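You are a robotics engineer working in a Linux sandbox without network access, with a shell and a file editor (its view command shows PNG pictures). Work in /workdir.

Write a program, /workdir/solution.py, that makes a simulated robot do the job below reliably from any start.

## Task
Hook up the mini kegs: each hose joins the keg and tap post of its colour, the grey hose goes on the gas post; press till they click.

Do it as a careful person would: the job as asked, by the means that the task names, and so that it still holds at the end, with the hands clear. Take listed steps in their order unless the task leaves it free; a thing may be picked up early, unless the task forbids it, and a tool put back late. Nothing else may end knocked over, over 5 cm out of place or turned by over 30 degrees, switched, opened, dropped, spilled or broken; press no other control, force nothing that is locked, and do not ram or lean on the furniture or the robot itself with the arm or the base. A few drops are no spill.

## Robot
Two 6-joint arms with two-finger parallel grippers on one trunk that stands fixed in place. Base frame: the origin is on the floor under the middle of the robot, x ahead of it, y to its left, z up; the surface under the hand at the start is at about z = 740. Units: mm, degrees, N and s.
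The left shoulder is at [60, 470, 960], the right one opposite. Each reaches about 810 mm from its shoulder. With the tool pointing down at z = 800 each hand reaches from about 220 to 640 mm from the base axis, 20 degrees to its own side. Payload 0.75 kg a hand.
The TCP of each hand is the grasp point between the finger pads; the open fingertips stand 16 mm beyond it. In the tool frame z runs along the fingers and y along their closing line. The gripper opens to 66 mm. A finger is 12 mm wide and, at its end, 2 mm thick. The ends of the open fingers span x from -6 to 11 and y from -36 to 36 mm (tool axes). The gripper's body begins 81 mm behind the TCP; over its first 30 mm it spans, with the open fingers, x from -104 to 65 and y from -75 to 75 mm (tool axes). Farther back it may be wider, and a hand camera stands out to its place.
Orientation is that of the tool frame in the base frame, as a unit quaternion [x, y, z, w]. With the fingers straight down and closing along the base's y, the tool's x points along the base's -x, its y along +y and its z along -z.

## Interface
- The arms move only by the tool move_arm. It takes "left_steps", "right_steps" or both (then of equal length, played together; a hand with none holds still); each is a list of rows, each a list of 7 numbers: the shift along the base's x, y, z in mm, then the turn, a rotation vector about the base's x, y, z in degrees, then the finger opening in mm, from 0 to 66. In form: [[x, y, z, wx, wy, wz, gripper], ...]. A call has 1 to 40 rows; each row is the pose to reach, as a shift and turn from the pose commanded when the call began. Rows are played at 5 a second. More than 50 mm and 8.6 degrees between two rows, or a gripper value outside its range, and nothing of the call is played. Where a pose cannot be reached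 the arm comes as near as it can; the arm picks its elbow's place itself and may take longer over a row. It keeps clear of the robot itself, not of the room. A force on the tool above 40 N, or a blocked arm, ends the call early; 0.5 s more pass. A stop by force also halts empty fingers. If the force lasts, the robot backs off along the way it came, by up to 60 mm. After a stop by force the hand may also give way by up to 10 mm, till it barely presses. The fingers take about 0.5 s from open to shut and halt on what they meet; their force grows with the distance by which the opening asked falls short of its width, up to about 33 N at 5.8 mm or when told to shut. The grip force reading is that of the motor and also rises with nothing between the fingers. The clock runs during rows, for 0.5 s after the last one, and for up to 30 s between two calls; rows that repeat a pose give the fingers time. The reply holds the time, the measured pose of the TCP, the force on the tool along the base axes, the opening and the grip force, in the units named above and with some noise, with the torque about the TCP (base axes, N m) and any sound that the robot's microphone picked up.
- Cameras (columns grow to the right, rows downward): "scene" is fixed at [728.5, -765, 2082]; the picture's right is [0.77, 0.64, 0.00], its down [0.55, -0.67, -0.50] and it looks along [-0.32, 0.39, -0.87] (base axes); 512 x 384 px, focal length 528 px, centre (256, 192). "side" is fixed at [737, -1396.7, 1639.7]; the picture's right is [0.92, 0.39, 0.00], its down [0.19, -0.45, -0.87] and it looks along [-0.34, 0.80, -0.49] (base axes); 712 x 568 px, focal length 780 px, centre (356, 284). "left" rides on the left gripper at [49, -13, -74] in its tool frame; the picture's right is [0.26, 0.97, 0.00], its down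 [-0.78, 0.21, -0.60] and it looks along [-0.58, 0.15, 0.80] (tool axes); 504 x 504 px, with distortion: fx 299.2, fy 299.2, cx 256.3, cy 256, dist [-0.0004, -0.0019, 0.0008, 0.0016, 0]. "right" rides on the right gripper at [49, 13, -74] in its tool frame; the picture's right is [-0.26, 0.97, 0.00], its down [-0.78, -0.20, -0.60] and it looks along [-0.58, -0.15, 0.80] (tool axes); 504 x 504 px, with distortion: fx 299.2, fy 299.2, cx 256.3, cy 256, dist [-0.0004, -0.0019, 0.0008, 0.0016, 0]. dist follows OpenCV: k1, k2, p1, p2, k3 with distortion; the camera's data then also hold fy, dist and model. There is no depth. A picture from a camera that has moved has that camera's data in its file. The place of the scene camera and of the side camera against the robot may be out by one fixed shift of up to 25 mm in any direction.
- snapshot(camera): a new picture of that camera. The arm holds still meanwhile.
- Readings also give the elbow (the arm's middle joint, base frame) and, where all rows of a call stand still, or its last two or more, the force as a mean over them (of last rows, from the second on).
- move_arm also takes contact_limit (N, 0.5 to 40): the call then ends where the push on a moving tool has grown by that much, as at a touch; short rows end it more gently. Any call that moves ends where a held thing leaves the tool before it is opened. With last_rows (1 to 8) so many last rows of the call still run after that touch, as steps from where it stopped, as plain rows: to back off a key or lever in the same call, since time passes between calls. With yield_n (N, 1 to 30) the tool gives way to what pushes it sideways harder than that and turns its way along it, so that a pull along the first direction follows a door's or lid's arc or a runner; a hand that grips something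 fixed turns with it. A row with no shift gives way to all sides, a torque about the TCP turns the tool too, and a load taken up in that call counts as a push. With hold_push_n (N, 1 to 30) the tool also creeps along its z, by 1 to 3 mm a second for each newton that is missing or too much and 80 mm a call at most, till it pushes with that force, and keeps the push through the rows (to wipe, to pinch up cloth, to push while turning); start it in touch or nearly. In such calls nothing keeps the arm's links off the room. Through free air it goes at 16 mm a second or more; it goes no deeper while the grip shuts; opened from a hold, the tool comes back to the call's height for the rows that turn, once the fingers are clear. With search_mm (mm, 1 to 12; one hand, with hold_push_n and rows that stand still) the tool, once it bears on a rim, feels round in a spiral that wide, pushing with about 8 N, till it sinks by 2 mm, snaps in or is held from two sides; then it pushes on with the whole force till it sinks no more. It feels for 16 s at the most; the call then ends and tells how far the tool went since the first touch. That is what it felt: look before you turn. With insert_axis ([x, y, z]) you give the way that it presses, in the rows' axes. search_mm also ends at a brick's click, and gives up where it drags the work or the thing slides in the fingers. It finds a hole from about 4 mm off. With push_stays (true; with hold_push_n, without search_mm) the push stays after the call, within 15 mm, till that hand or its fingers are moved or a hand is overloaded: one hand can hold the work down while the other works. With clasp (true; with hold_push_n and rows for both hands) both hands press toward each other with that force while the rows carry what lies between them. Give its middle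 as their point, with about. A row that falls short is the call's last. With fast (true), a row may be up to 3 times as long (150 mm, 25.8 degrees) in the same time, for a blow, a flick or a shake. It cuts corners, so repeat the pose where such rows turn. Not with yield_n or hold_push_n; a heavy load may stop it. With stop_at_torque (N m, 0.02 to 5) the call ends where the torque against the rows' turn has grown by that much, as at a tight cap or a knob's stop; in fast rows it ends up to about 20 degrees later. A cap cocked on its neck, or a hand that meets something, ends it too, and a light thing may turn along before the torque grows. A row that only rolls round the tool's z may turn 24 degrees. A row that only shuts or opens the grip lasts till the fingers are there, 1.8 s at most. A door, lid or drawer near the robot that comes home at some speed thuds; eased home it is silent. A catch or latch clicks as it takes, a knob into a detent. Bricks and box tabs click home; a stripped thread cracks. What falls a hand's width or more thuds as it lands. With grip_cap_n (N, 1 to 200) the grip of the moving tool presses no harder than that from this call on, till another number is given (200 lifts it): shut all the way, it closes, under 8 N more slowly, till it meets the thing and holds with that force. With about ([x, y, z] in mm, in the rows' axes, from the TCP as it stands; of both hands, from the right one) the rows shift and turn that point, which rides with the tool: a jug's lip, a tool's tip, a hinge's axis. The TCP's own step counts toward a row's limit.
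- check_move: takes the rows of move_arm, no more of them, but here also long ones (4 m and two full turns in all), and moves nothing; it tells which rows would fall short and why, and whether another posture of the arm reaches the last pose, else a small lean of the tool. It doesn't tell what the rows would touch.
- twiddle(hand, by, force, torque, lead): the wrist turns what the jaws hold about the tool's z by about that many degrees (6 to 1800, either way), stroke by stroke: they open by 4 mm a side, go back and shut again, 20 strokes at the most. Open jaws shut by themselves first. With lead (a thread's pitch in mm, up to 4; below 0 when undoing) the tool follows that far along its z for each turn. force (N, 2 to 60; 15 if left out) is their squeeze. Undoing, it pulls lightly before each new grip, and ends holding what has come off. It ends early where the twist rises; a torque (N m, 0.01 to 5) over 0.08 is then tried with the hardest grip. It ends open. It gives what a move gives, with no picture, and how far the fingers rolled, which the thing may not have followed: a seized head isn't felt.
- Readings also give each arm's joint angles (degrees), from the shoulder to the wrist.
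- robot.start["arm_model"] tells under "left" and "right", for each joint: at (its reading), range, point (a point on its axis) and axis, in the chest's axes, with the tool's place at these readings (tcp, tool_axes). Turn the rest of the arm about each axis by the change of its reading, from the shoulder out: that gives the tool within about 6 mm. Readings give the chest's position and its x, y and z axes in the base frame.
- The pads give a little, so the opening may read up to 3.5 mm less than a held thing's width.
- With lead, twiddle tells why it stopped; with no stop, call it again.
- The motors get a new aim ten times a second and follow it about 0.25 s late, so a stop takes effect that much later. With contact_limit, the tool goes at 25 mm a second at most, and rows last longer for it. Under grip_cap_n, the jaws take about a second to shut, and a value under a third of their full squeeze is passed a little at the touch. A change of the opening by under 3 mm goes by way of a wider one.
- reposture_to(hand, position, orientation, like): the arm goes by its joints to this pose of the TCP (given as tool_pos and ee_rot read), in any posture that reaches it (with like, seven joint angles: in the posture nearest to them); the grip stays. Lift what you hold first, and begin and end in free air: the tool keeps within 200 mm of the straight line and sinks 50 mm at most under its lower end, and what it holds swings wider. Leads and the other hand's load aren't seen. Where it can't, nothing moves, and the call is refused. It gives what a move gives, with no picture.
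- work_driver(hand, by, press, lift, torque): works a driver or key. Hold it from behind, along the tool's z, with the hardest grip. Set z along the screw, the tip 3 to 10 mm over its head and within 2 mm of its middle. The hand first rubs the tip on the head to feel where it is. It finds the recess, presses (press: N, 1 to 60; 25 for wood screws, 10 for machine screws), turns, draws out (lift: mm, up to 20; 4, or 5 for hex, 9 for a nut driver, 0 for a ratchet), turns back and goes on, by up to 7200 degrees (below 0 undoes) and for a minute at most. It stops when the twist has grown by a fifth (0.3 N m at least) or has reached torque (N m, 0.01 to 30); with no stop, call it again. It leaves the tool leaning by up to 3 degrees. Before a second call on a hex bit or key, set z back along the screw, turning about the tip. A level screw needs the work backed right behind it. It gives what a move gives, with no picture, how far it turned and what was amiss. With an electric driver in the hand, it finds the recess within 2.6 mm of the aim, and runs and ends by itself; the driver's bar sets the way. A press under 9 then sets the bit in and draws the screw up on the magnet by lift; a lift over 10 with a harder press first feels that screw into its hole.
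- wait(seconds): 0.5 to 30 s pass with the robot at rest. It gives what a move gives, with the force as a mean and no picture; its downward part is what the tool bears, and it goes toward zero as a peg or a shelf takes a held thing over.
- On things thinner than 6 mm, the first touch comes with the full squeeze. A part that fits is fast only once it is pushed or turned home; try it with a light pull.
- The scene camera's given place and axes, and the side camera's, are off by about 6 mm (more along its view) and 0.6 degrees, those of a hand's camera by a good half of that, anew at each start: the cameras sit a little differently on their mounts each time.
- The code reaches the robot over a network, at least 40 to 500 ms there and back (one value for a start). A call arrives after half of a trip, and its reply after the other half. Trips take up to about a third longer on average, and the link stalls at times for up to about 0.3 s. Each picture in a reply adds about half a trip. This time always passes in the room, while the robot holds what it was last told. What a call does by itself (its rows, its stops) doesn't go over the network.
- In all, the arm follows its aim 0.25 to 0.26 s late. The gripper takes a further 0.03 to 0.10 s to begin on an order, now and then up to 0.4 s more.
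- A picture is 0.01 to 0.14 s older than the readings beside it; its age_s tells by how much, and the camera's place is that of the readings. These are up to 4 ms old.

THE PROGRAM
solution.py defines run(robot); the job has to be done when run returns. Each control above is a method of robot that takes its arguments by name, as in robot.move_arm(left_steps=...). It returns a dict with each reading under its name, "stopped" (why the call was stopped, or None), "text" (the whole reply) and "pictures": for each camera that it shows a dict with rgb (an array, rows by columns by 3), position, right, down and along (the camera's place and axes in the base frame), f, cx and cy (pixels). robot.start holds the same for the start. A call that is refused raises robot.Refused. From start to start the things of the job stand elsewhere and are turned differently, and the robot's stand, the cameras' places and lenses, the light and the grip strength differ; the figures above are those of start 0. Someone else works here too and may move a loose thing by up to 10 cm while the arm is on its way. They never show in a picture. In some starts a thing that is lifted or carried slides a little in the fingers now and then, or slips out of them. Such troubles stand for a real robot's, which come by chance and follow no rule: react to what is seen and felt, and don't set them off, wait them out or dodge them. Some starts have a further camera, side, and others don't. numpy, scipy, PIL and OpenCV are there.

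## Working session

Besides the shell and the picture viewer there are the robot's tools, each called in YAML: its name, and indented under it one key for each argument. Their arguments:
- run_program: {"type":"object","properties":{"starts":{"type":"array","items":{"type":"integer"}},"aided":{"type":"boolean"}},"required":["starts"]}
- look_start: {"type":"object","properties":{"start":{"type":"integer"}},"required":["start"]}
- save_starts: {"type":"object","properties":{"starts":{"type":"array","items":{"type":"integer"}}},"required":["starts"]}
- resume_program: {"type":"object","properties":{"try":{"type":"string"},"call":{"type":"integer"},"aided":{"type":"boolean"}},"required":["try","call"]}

Start 0 reads:
clock: 0.0
left_tool_pos: [287.1, 26.2, 1058.9]
left_ee_rot: [0.003, 1.0, 0.008, -0.003]
left_contact_force: [0.2, -0.5, 0.1]
left_torque: [-0.03, -0.02, 0.01]
left_opening: 65.8
left_grip_force: 0.1
left_joint angles: [62.9, 32.8, 0.0, 42.0, 0.0, 106.2, 62.6]
left_elbow: [156.6, 281.7, 1180.4]
right_tool_pos: [278.3, -312.3, 1186.3]
right_ee_rot: [0.0, 1.0, -0.003, -0.005]
right_contact_force: [-0.9, -0.2, 0.4]
right_torque: [-0.01, 0.01, -0.01]
right_opening: 66.1
right_grip_force: 0.1
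right_joint angles: [35.8, -11.8, 0.0, 78.2, 0.1, 114.3, 35.7]
right_elbow: [58.5, -475.6, 1265.2]
chest position: [-0.0, -0.1, 960.1]
chest axes: [[1.0, -0.0002, 0.0], [0.0002, 1.0, 0.0], [0.0, 0.0, 1.0]]
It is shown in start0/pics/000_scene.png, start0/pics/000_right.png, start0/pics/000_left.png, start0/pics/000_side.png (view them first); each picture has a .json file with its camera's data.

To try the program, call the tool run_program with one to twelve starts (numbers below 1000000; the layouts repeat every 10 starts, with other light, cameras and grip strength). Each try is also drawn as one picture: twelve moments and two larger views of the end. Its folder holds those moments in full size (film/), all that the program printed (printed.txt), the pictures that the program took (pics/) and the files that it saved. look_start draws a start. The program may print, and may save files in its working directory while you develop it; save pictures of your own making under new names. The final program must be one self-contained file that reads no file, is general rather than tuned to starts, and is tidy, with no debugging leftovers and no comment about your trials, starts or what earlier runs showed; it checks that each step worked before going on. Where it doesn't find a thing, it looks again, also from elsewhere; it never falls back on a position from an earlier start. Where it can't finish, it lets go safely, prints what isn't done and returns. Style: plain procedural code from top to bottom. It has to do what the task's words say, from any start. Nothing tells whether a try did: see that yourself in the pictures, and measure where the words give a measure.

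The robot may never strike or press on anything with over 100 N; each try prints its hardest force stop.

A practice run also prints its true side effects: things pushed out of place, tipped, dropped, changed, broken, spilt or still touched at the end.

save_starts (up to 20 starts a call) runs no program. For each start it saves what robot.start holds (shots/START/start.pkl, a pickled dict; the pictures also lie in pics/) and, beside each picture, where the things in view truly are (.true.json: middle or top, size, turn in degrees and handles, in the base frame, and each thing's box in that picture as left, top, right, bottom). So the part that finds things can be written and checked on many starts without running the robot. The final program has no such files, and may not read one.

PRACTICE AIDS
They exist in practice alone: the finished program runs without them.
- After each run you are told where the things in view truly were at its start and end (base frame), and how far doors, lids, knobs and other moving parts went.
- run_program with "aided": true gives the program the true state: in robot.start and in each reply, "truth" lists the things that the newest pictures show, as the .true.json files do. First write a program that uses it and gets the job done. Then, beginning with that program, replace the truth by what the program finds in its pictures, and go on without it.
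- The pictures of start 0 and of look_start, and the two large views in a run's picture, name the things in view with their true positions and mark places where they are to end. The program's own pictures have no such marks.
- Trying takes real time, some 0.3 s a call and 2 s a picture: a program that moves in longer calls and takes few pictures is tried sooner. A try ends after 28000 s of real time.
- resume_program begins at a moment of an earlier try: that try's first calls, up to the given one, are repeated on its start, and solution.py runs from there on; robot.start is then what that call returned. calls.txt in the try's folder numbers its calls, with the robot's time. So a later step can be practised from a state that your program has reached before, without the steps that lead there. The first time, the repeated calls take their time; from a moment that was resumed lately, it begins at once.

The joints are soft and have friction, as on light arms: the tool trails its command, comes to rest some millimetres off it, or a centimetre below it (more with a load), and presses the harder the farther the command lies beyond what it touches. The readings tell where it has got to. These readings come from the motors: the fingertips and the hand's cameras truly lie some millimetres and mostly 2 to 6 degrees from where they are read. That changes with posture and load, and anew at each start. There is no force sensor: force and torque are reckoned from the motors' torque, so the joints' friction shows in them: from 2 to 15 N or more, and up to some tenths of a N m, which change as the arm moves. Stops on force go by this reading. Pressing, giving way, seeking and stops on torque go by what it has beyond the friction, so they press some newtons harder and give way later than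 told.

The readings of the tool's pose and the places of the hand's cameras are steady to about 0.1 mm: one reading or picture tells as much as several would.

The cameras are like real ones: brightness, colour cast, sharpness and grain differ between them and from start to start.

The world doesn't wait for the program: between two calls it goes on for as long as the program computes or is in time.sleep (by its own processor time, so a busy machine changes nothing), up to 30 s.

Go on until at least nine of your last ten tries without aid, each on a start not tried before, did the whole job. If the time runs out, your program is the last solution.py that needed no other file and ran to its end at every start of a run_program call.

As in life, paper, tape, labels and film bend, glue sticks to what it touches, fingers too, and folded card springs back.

```bash
cd /workdir; ls -laR . | head -50; cat start0/pics/*.json; nproc; free -g; python3 -V; python3 -c "import cv2, scipy, numpy; print(cv2.__version__, scipy.__version__, numpy.__version__)"; pip list 2>/dev/null
```

```text
.:
total 16
drwxr-xr-x  4 agent agent 4096 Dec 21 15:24 .
drwxr-xr-x 22 root  root  4096 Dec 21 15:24 ..
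drwxr-xr-x  2 agent agent 4096 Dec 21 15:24 pics
drwxr-xr-x  3 agent agent 4096 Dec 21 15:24 start0

./pics:
total 8
drwxr-xr-x 2 agent agent 4096 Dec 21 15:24 .
drwxr-xr-x 4 agent agent 4096 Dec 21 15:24 ..

./start0:
total 12
drwxr-xr-x 3 agent agent 4096 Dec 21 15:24 .
drwxr-xr-x 4 agent agent 4096 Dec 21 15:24 ..
drwxr-xr-x 2 agent agent 4096 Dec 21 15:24 pics

./start0/pics:
total 1572
drwxr-xr-x 2 agent agent   4096 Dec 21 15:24 .
drwxr-xr-x 3 agent agent   4096 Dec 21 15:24 ..
-rw-r--r-- 1 agent agent    272 Jan  1  1970 000_left.json
-rw-r--r-- 1 agent agent 304602 Jan  1  1970 000_left.png
-rw-r--r-- 1 agent agent    274 Jan  1  1970 000_right.json
-rw-r--r-- 1 agent agent 329693 Jan  1  1970 000_right.png
-rw-r--r-- 1 agent agent    195 Jan  1  1970 000_scene.json
-rw-r--r-- 1 agent agent 322022 Jan  1  1970 000_scene.png
-rw-r--r-- 1 agent agent    197 Jan  1  1970 000_side.json
-rw-r--r-- 1 agent agent 621258 Jan  1  1970 000_side.png
{"position": [237.8, 11.9, 1133.7], "right": [-0.2514, 0.9677, 0.0177], "down": [0.7804, 0.192, 0.595], "along": [0.5725, 0.1633, -0.8035], "f": 299.2, "cx": 256.3, "cy": 256.0, "fy": 299.2, "dist": [-0.0004, -0.0019, 0.0008, 0.0016, 0], "model": "radial", "age_s": 0.018}{"position": [231.0, -298.3, 1260.8], "right": [0.2552, 0.9669, -0.0066], "down": [0.781, -0.202, 0.591], "along": [0.5701, -0.156, -0.8067], "f": 299.2, "cx": 256.3, "cy": 256.0, "fy": 299.2, "dist": [-0.0004, -0.0019, 0.0008, 0.0016, 0], "model": "radial", "age_s": 0.039}{"position": [728.5, -765.0, 2082.0], "right": [0.7716, 0.6362, 0.0], "down": [0.5508, -0.668, -0.5004], "along": [-0.3183, 0.3861, -0.8658], "f": 527.5, "cx": 256.0, "cy": 192.0, "age_s": 0.044}{"position": [737.0, -1396.7, 1639.7], "right": [0.9218, 0.3876, 0.0], "down": [0.1903, -0.4525, -0.8712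], "along": [-0.3377, 0.8031, -0.4909], "f": 780.3, "cx": 356.0, "cy": 284.0, "age_s": 0.028}2
               total        used        free      shared  buff/cache   available
Mem:               3           0           3           0           0           3
Swap:              0           0           0
Python 3.13.15
4.12.0 1.16.1 2.3.5
```

View /workdir/start0/pics/000_scene.png

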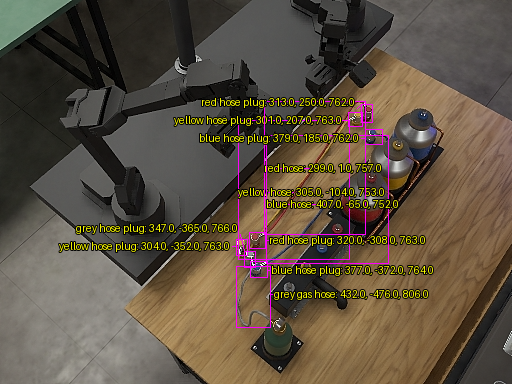

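View /workdir/start0/pics/000_side.png

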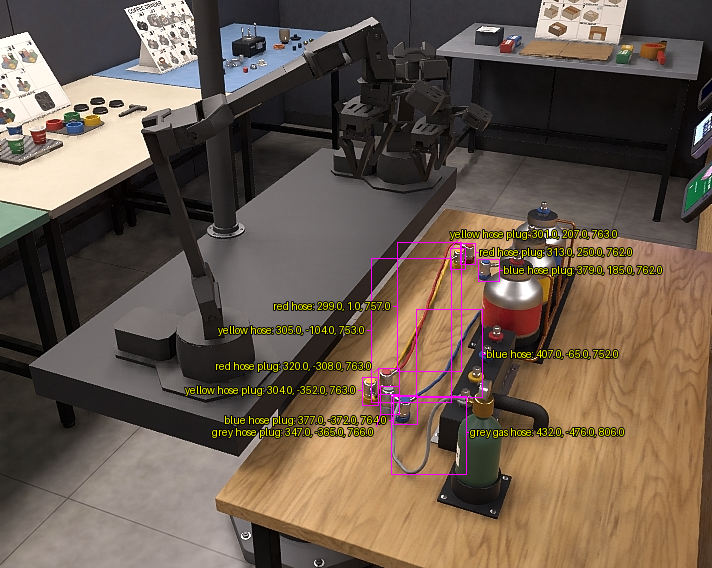

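View /workdir/start0/pics/000_left.png

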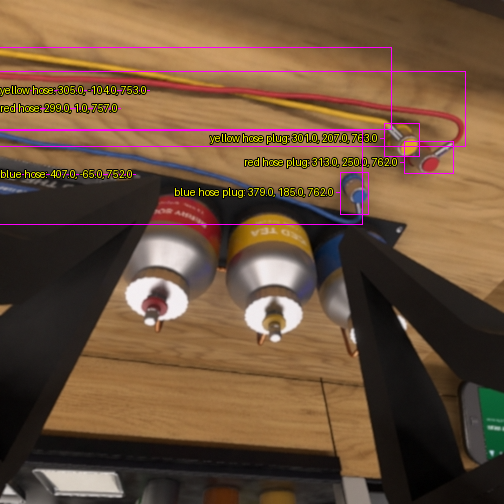

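View /workdir/start0/pics/000_right.png

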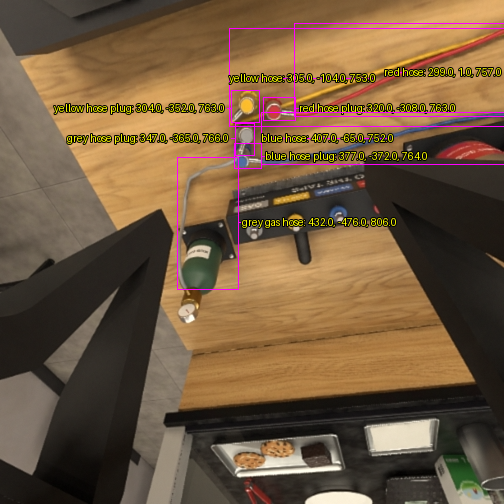

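save_starts:
  starts: [0,1,2,3,4,5,6,7,8,9,10,11,12,13,14,15,16,17,18,19]

```text
shots/0: start.pkl, pics/000_scene.true.json, pics/000_right.true.json, pics/000_left.true.json, pics/000_side.true.json
shots/1: start.pkl, pics/000_scene.true.json, pics/000_right.true.json, pics/000_left.true.json, pics/000_side.true.json
shots/2: start.pkl, pics/000_scene.true.json, pics/000_right.true.json, pics/000_left.true.json, pics/000_side.true.json
shots/3: start.pkl, pics/000_scene.true.json, pics/000_right.true.json, pics/000_left.true.json, pics/000_side.true.json
shots/4: start.pkl, pics/000_scene.true.json, pics/000_right.true.json, pics/000_left.true.json, pics/000_side.true.json
shots/5: start.pkl, pics/000_scene.true.json, pics/000_right.true.json, pics/000_left.true.json, pics/000_side.true.json
shots/6: start.pkl, pics/000_scene.true.json, pics/000_right.true.json, pics/000_left.true.json, pics/000_side.true.json
shots/7: start.pkl, pics/000_scene.true.json, pics/000_right.true.json, pics/000_left.true.json, pics/000_side.true.json
shots/8: start.pkl, pics/000_scene.true.json, pics/000_right.true.json, pics/000_left.true.json, pics/000_side.true.json
shots/9: start.pkl, pics/000_scene.true.json, pics/000_right.true.json, pics/000_left.true.json, pics/000_side.true.json
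shots/10: start.pkl, pics/000_scene.true.json, pics/000_right.true.json, pics/000_left.true.json, pics/000_side.true.json
shots/11: start.pkl, pics/000_scene.true.json, pics/000_right.true.json, pics/000_left.true.json, pics/000_side.true.json
shots/12: start.pkl, pics/000_scene.true.json, pics/000_right.true.json, pics/000_left.true.json, pics/000_side.true.json
shots/13: start.pkl, pics/000_scene.true.json, pics/000_right.true.json, pics/000_left.true.json, pics/000_side.true.json
shots/14: start.pkl, pics/000_scene.true.json, pics/000_right.true.json, pics/000_left.true.json, pics/000_side.true.json
shots/15: start.pkl, pics/000_scene.true.json, pics/000_right.true.json, pics/000_left.true.json, pics/000_side.true.json
shots/16: start.pkl, pics/000_scene.true.json, pics/000_right.true.json, pics/000_left.true.json, pics/000_side.true.json
shots/17: start.pkl, pics/000_scene.true.json, pics/000_right.true.json, pics/000_left.true.json, pics/000_side.true.json
shots/18: start.pkl, pics/000_scene.true.json, pics/000_right.true.json, pics/000_left.true.json, pics/000_side.true.json
shots/19: start.pkl, pics/000_scene.true.json, pics/000_right.true.json, pics/000_left.true.json, pics/000_side.true.json
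```

```bash
cd /workdir; ls -R shots/0; for f in shots/0/pics/*.true.json; do echo $f; cat $f; echo; done; python3 -c "
import pickle
d=pickle.load(open('shots/0/start.pkl','rb'))
for k,v in d.items():
    if k=='pictures':
        for c,p in v.items(): print(c,{a:(b if a!='rgb' else b.shape) for a,b in p.items()})
    else: print(k,repr(v))
"; ls shots/*/pics/*side.png
```

```text
shots/0:
pics
start.pkl

shots/0/pics:
000_left.json
000_left.png
000_left.true.json
000_right.json
000_right.png
000_right.true.json
000_scene.json
000_scene.png
000_scene.true.json
000_side.json
000_side.png
000_side.true.json
shots/0/pics/000_left.true.json
{"time_s": 0.0, "things": [{"name": "yellow hose", "centre": [305.0, -104.0, 753.0], "corners": [[324.0, -378.0, 767.0], [291.0, 184.0, 771.0], [291.0, 184.0, 771.0], [320.0, -380.0, 772.0]], "top_z": 772.0, "box": [-2, 47, 391, 129]}, {"name": "yellow hose plug", "centre": [301.0, 207.0, 763.0], "size": [29.0, 38.0, 45.0], "yaw": -25.0, "tilt": 3, "foot_top_z": [739.0, 787.0], "box": [384, 123, 419, 156]}, {"name": "yellow hose plug", "centre": [304.0, -352.0, 763.0], "size": [29.0, 38.0, 45.0], "yaw": 31.0, "tilt": 2, "foot_top_z": [740.0, 786.0]}, {"name": "red hose", "centre": [299.0, 1.0, 757.0], "corners": [[329.0, -285.0, 772.0], [293.0, 264.0, 772.0], [269.0, 261.0, 770.0], [329.0, -285.0, 772.0]], "top_z": 773.0, "box": [-2, 71, 465, 146]}, {"name": "red hose plug", "centre": [313.0, 250.0, 762.0], "size": [29.0, 38.0, 45.0], "yaw": -124.0, "tilt": 0, "foot_top_z": [740.0, 785.0], "box": [404, 141, 453, 173]}, {"name": "red hose plug", "centre": [320.0, -308.0, 763.0], "size": [29.0, 38.0, 45.0], "yaw": 160.0, "tilt": 2, "foot_top_z": [739.0, 786.0]}, {"name": "blue hose", "centre": [407.0, -65.0, 752.0], "corners": [[419.0, 199.0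, 769.0], [400.0, 197.0, 772.0], [387.0, -349.0, 773.0], [387.0, -349.0, 773.0]], "top_z": 773.0, "box": [-2, 130, 362, 224]}, {"name": "blue hose plug", "centre": [379.0, 185.0, 762.0], "size": [29.0, 38.0, 45.0], "yaw": 120.0, "tilt": 0, "foot_top_z": [740.0, 785.0], "box": [340, 172, 368, 214]}, {"name": "blue hose plug", "centre": [377.0, -372.0, 764.0], "size": [29.0, 38.0, 45.0], "yaw": 159.0, "tilt": 8, "foot_top_z": [739.0, 789.0]}, {"name": "grey gas hose", "centre": [432.0, -476.0, 806.0], "corners": [[512.0, -495.0, 910.0], [366.0, -377.0, 779.0], [366.0, -377.0, 779.0], [460.0, -510.0, 784.0]], "top_z": 912.0}, {"name": "grey hose plug", "centre": [347.0, -365.0, 766.0], "size": [29.0, 38.0, 45.0], "yaw": 57.0, "tilt": 12, "foot_top_z": [739.0, 793.0]}]}
shots/0/pics/000_right.true.json
{"time_s": 0.0, "things": [{"name": "yellow hose", "centre": [305.0, -104.0, 753.0], "corners": [[324.0, -378.0, 767.0], [291.0, 184.0, 771.0], [291.0, 184.0, 771.0], [320.0, -380.0, 772.0]], "top_z": 772.0, "box": [229, 28, 517, 126]}, {"name": "yellow hose plug", "centre": [301.0, 207.0, 763.0], "size": [29.0, 38.0, 45.0], "yaw": -25.0, "tilt": 3, "foot_top_z": [739.0, 787.0]}, {"name": "yellow hose plug", "centre": [304.0, -352.0, 763.0], "size": [29.0, 38.0, 45.0], "yaw": 31.0, "tilt": 2, "foot_top_z": [740.0, 786.0], "box": [231, 90, 259, 122]}, {"name": "red hose", "centre": [299.0, 1.0, 757.0], "corners": [[329.0, -285.0, 772.0], [293.0, 264.0, 772.0], [269.0, 261.0, 770.0], [329.0, -285.0, 772.0]], "top_z": 773.0, "box": [294, 23, 517, 116]}, {"name": "red hose plug", "centre": [313.0, 250.0, 762.0], "size": [29.0, 38.0, 45.0], "yaw": -124.0, "tilt": 0, "foot_top_z": [740.0, 785.0]}, {"name": "red hose plug", "centre": [320.0, -308.0, 763.0], "size": [29.0, 38.0, 45.0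], "yaw": 160.0, "tilt": 2, "foot_top_z": [739.0, 786.0], "box": [263, 97, 295, 120]}, {"name": "blue hose", "centre": [407.0, -65.0, 752.0], "corners": [[419.0, 199.0, 769.0], [400.0, 197.0, 772.0], [387.0, -349.0, 773.0], [387.0, -349.0, 773.0]], "top_z": 773.0, "box": [261, 112, 517, 164]}, {"name": "blue hose plug", "centre": [379.0, 185.0, 762.0], "size": [29.0, 38.0, 45.0], "yaw": 120.0, "tilt": 0, "foot_top_z": [740.0, 785.0]}, {"name": "blue hose plug", "centre": [377.0, -372.0, 764.0], "size": [29.0, 38.0, 45.0], "yaw": 159.0, "tilt": 8, "foot_top_z": [739.0, 789.0], "box": [234, 143, 261, 168]}, {"name": "grey gas hose", "centre": [432.0, -476.0, 806.0], "corners": [[512.0, -495.0, 910.0], [366.0, -377.0, 779.0], [366.0, -377.0, 779.0], [460.0, -510.0, 784.0]], "top_z": 912.0, "box": [177, 157, 238, 289]}, {"name": "grey hose plug", "centre": [347.0, -365.0, 766.0], "size": [29.0, 38.0, 45.0], "yaw": 57.0, "tilt": 12, "foot_top_z": [739.0, 793.0], "box": [235, 123, 254, 155]}]}
shots/0/pics/000_scene.true.json
{"time_s": 0.0, "things": [{"name": "yellow hose", "centre": [305.0, -104.0, 753.0], "corners": [[324.0, -378.0, 767.0], [291.0, 184.0, 771.0], [291.0, 184.0, 771.0], [320.0, -380.0, 772.0]], "top_z": 772.0, "box": [238, 120, 349, 259]}, {"name": "yellow hose plug", "centre": [301.0, 207.0, 763.0], "size": [29.0, 38.0, 45.0], "yaw": -25.0, "tilt": 3, "foot_top_z": [739.0, 787.0], "box": [348, 112, 362, 126]}, {"name": "yellow hose plug", "centre": [304.0, -352.0, 763.0], "size": [29.0, 38.0, 45.0], "yaw": 31.0, "tilt": 2, "foot_top_z": [740.0, 786.0], "box": [236, 239, 247, 255]}, {"name": "red hose", "centre": [299.0, 1.0, 757.0], "corners": [[329.0, -285.0, 772.0], [293.0, 264.0, 772.0], [269.0, 261.0, 770.0], [329.0, -285.0, 772.0]], "top_z": 773.0, "box":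 [264, 101, 365, 234]}, {"name": "red hose plug", "centre": [313.0, 250.0, 762.0], "size": [29.0, 38.0, 45.0], "yaw": -124.0, "tilt": 0, "foot_top_z": [740.0, 785.0], "box": [361, 104, 372, 122]}, {"name": "red hose plug", "centre": [320.0, -308.0, 763.0], "size": [29.0, 38.0, 45.0], "yaw": 160.0, "tilt": 2, "foot_top_z": [739.0, 786.0], "box": [249, 232, 265, 248]}, {"name": "blue hose", "centre": [407.0, -65.0, 752.0], "corners": [[419.0, 199.0, 769.0], [400.0, 197.0, 772.0], [387.0, -349.0, 773.0], [387.0, -349.0, 773.0]], "top_z": 773.0, "box": [266, 135, 388, 263]}, {"name": "blue hose plug", "centre": [379.0, 185.0, 762.0], "size": [29.0, 38.0, 45.0], "yaw": 120.0, "tilt": 0, "foot_top_z": [740.0, 785.0], "box": [365, 129, 382, 144]}, {"name": "blue hose plug", "centre": [377.0, -372.0, 764.0], "size": [29.0, 38.0, 45.0], "yaw": 159.0, "tilt": 8, "foot_top_z": [739.0, 789.0], "box": [250, 261, 267, 277]}, {"name": "grey gas hose", "centre": [432.0, -476.0, 806.0], "corners": [[512.0, -495.0, 910.0], [366.0, -377.0, 779.0], [366.0, -377.0, 779.0], [460.0, -510.0, 784.0]], "top_z": 912.0, "box": [236, 266, 270, 327]}, {"name": "grey hose plug", "centre": [347.0, -365.0, 766.0], "size": [29.0, 38.0, 45.0], "yaw": 57.0, "tilt": 12, "foot_top_z": [739.0, 793.0], "box": [244, 251, 255, 267]}]}
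shots/0/pics/000_side.true.json
{"time_s": 0.0, "things": [{"name": "yellow hose", "centre": [305.0, -104.0, 753.0], "corners": [[324.0, -378.0, 767.0], [291.0, 184.0, 771.0], [291.0, 184.0, 771.0], [320.0, -380.0, 772.0]], "top_z": 772.0, "box": [371, 258, 451, 402]}, {"name": "yellow hose plug", "centre": [301.0, 207.0, 763.0], "size": [29.0, 38.0, 45.0], "yaw": -25.0, "tilt": 3, "foot_top_z": [739.0, 787.0], "box": [450, 248, 465, 269]}, {"name": "yellow hose plug", "centre": [304.0, -352.0, 763.0], "size": [29.0, 38.0, 45.0], "yaw": 31.0, "tilt": 2, "foot_top_z": [740.0, 786.0], "box": [362, 377, 378, 405]}, {"name": "red hose", "centre": [299.0, 1.0, 757.0], "corners": [[329.0, -285.0, 772.0], [293.0, 264.0, 772.0], [269.0, 261.0, 770.0], [329.0, -285.0, 772.0]], "top_z": 773.0, "box": [397, 242, 461, 371]}, {"name": "red hose plug", "centre": [313.0, 250.0, 762.0], "size": [29.0, 38.0, 45.0], "yaw": -124.0, "tilt": 0, "foot_top_z": [740.0, 785.0], "box": [460, 243, 475, 264]}, {"name": "red hose plug", "centre": [320.0, -308.0, 763.0], "size": [29.0, 38.0, 45.0], "yaw": 160.0, "tilt": 2, "foot_top_z": [739.0, 786.0], "box": [378, 368, 399, 394]}, {"name": "blue hose", "centre": [407.0, -65.0, 752.0], "corners": [[419.0, 199.0, 769.0], [400.0, 197.0, 772.0], [387.0, -349.0, 773.0], [387.0, -349.0, 773.0]], "top_z": 773.0, "box": [416, 309, 482, 397]}, {"name": "blue hose plug", "centre": [379.0, 185.0, 762.0], "size": [29.0, 38.0, 45.0], "yaw": 120.0, "tilt": 0, "foot_top_z": [740.0, 785.0], "box": [478, 259, 499, 281]}, {"name": "blue hose plug", "centre": [377.0, -372.0, 764.0], "size": [29.0, 38.0, 45.0], "yaw": 159.0, "tilt": 8, "foot_top_z": [739.0, 789.0], "box": [393, 395, 417, 424]}, {"name": "grey gas hose", "centre": [432.0, -476.0, 806.0], "corners": [[512.0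, -495.0, 910.0], [366.0, -377.0, 779.0], [366.0, -377.0, 779.0], [460.0, -510.0, 784.0]], "top_z": 912.0, "box": [391, 396, 466, 474]}, {"name": "grey hose plug", "centre": [347.0, -365.0, 766.0], "size": [29.0, 38.0, 45.0], "yaw": 57.0, "tilt": 12, "foot_top_z": [739.0, 793.0], "box": [380, 386, 399, 414]}]}
stopped None
text 'clock: 0.0\nleft_tool_pos: [287.1, 26.2, 1058.9]\nleft_ee_rot: [0.003, 1.0, 0.008, -0.003]\nleft_contact_force: [0.2, -0.5, 0.1]\nleft_torque: [-0.03, -0.02, 0.01]\nleft_opening: 65.8\nleft_grip_force: 0.1\nleft_joint angles: [62.9, 32.8, 0.0, 42.0, 0.0, 106.2, 62.6]\nleft_elbow: [156.6, 281.7, 1180.4]\nright_tool_pos: [278.3, -312.3, 1186.3]\nright_ee_rot: [0.0, 1.0, -0.003, -0.005]\nright_contact_force: [-0.9, -0.2, 0.4]\nright_torque: [-0.01, 0.01, -0.01]\nright_opening: 66.1\nright_grip_force: 0.1\nright_joint angles: [35.8, -11.8, 0.0, 78.2, 0.1, 114.3, 35.7]\nright_elbow: [58.5, -475.6, 1265.2]\nchest position: [-0.0, -0.1, 960.1]\nchest axes: [[1.0, -0.0002, 0.0], [0.0002, 1.0, 0.0], [0.0, 0.0, 1.0]]'
clock 0.0
left_tool_pos [287.1, 26.2, 1058.9]
left_ee_rot [0.003, 1.0, 0.008, -0.003]
left_contact_force [0.2, -0.5, 0.1]
left_torque [-0.03, -0.02, 0.01]
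left_opening 65.8
left_grip_force 0.1
left_joint angles [62.9, 32.8, 0.0, 42.0, 0.0, 106.2, 62.6]
left_elbow [156.6, 281.7, 1180.4]
right_tool_pos [278.3, -312.3, 1186.3]
right_ee_rot [0.0, 1.0, -0.003, -0.005]
right_contact_force [-0.9, -0.2, 0.4]
right_torque [-0.01, 0.01, -0.01]
right_opening 66.1
right_grip_force 0.1
right_joint angles [35.8, -11.8, 0.0, 78.2, 0.1, 114.3, 35.7]
right_elbow [58.5, -475.6, 1265.2]
chest position [-0.0, -0.1, 960.1]
chest axes [[1.0, -0.0002, 0.0], [0.0002, 1.0, 0.0], [0.0, 0.0, 1.0]]
scene {'position': array([ 728.5, -765. , 2082. ]), 'right': array([0.7716, 0.6362, 0.    ]), 'down': array([ 0.5508, -0.668 , -0.5004]), 'along': array([-0.3183,  0.3861, -0.8658]), 'f': 527.5, 'cx': 256.0, 'cy': 192.0, 'age_s': 0.044, 'rgb': (384, 512, 3)}
right {'position': array([ 231. , -298.3, 1260.8]), 'right': array([ 0.2552,  0.9669, -0.0066]), 'down': array([ 0.781, -0.202,  0.591]), 'along': array([ 0.5701, -0.156 , -0.8067]), 'f': 299.2, 'cx': 256.3, 'cy': 256.0, 'fy': 299.2, 'dist': array([-0.0004, -0.0019,  0.0008,  0.0016,  0.    ]), 'model': 'radial', 'age_s': 0.039, 'rgb': (504, 504, 3)}
left {'position': array([ 237.8,   11.9, 1133.7]), 'right': array([-0.2514,  0.9677,  0.0177]), 'down': array([0.7804, 0.192 , 0.595 ]), 'along': array([ 0.5725,  0.1633, -0.8035]), 'f': 299.2, 'cx': 256.3, 'cy': 256.0, 'fy': 299.2, 'dist': array([-0.0004, -0.0019,  0.0008,  0.0016,  0.    ]), 'model': 'radial', 'age_s': 0.018, 'rgb': (504, 504, 3)}
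side {'position': array([  737. , -1396.7,  1639.7]), 'right': array([0.9218, 0.3876, 0.    ]), 'down': array([ 0.1903, -0.4525, -0.8712]), 'along': array([-0.3377,  0.8031, -0.4909]), 'f': 780.3, 'cx': 356.0, 'cy': 284.0, 'age_s': 0.028, 'rgb': (568, 712, 3)}
arm_model {'left': {'at': [62.9, 32.81, 0.0, 42.0, 0.03, 106.19, 62.59], 'range': [[-175.0, 175.0], [-104.0, 70.0], [0.0, 0.0], [2.0, 178.0], [-175.0, 175.0], [-105.0, 126.0], [-175.0, 175.0]], 'point': [[60.0, 470.0, -48.1], [60.0, 470.0, 0.0], [60.0, 470.0, 0.0], [156.8, 280.7, 219.9], [244.8, 108.9, 272.3], [288.7, 23.0, 298.5], [287.8, 24.6, 193.8]], 'axis': [[0.0, 0.0, -1.0], [0.8902, 0.4555, 0.0], [0.0, 0.0, 0.0], [0.8902, 0.4555, 0.0], [-0.4396, 0.8591, -0.262], [0.8903, 0.4553, -0.0006], [0.0085, -0.0153, 0.9998]], 'slides': [False, False, False, False, False, False, False], 'tcp': [287.1, 26.0, 98.8], 'tool_axes': [[-1.0, 0.0048, 0.0078], [0.0049, 0.9999, 0.0153], [-0.0077, 0.0153, -0.9999]]}, 'right': {'at': [35.8, -11.81, 0.0, 78.2, 0.09, 114.3, 35.74], 'range': [[-175.0, 175.0], [-104.0, 70.0], [0.0, 0.0], [2.0, 178.0], [-175.0, 175.0], [-105.0, 126.0], [-175.0, 175.0]], 'point': [[60.0, -470.0, -48.0], [60.0, -470.0, 0.0], [60.0, -470.0, 0.0], [57.5, -471.8, 305.8], [206.1, -364.6, 385.9], [280.4, -311.0, 426.0], [279.3, -311.6, 321.3]], 'axis': [[0.0, 0.0, 1.0], [-0.585, 0.811, 0.0], [0.0, 0.0, 0.0], [-0.585, 0.811, 0.0], [0.7431, 0.536, 0.4005], [-0.5856, 0.8106, 0.0015], [-0.0107, -0.0059, -0.9999]], 'slides': [False, False, False, False, False, False, False], 'tcp': [278.3, -312.2, 226.3], 'tool_axes': [[-1.0, -0.001, 0.0099], [-0.001, 1.0, -0.0058], [-0.0099, -0.0059, -0.9999]]}}
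shots/0/pics/000_side.png
shots/1/pics/000_side.png
shots/10/pics/000_side.png
shots/11/pics/000_side.png
shots/12/pics/000_side.png
shots/13/pics/000_side.png
shots/14/pics/000_side.png
shots/15/pics/000_side.png
shots/16/pics/000_side.png
shots/17/pics/000_side.png
shots/18/pics/000_side.png
shots/19/pics/000_side.png
shots/2/pics/000_side.png
shots/3/pics/000_side.png
shots/4/pics/000_side.png
shots/5/pics/000_side.png
shots/6/pics/000_side.png
shots/7/pics/000_side.png
shots/8/pics/000_side.png
shots/9/pics/000_side.png
```

```bash
cd /workdir; mkdir -p v; python3 -c "
import cv2, numpy as np
for cam,name in (('scene','sc'),('side','sd'),('left','l'),('right','r')):
    ims=[cv2.imread(f'shots/{i}/pics/000_{cam}.png') for i in range(10)]
    print([im.shape for im in ims])
    ims=[cv2.resize(im,(512,int(512*ims[0].shape[0]/ims[0].shape[1]))) for im in ims]
    ims+= [np.zeros_like(ims[0])]*2
    cv2.imwrite(f'v/{name}.png',np.vstack([np.hstack(ims[i*4:i*4+4]) for i in range(3)]))
im=cv2.imread('shots/0/pics/000_side.png')[180:540,330:620]
cv2.imwrite('v/a.png',cv2.resize(im,None,fx=3.5,fy=3.5,interpolation=cv2.INTER_CUBIC))
"
```

```text
[(384, 512, 3), (384, 512, 3), (384, 512, 3), (384, 512, 3), (384, 512, 3), (384, 512, 3), (384, 512, 3), (384, 512, 3), (384, 512, 3), (384, 512, 3)]
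[(568, 712, 3), (568, 712, 3), (568, 712, 3), (568, 712, 3), (568, 712, 3), (568, 712, 3), (568, 712, 3), (568, 712, 3), (568, 712, 3), (568, 712, 3)]
[(504, 504, 3), (504, 504, 3), (504, 504, 3), (504, 504, 3), (504, 504, 3), (504, 504, 3), (504, 504, 3), (504, 504, 3), (504, 504, 3), (504, 504, 3)]
[(504, 504, 3), (504, 504, 3), (504, 504, 3), (504, 504, 3), (504, 504, 3), (504, 504, 3), (504, 504, 3), (504, 504, 3), (504, 504, 3), (504, 504, 3)]
```

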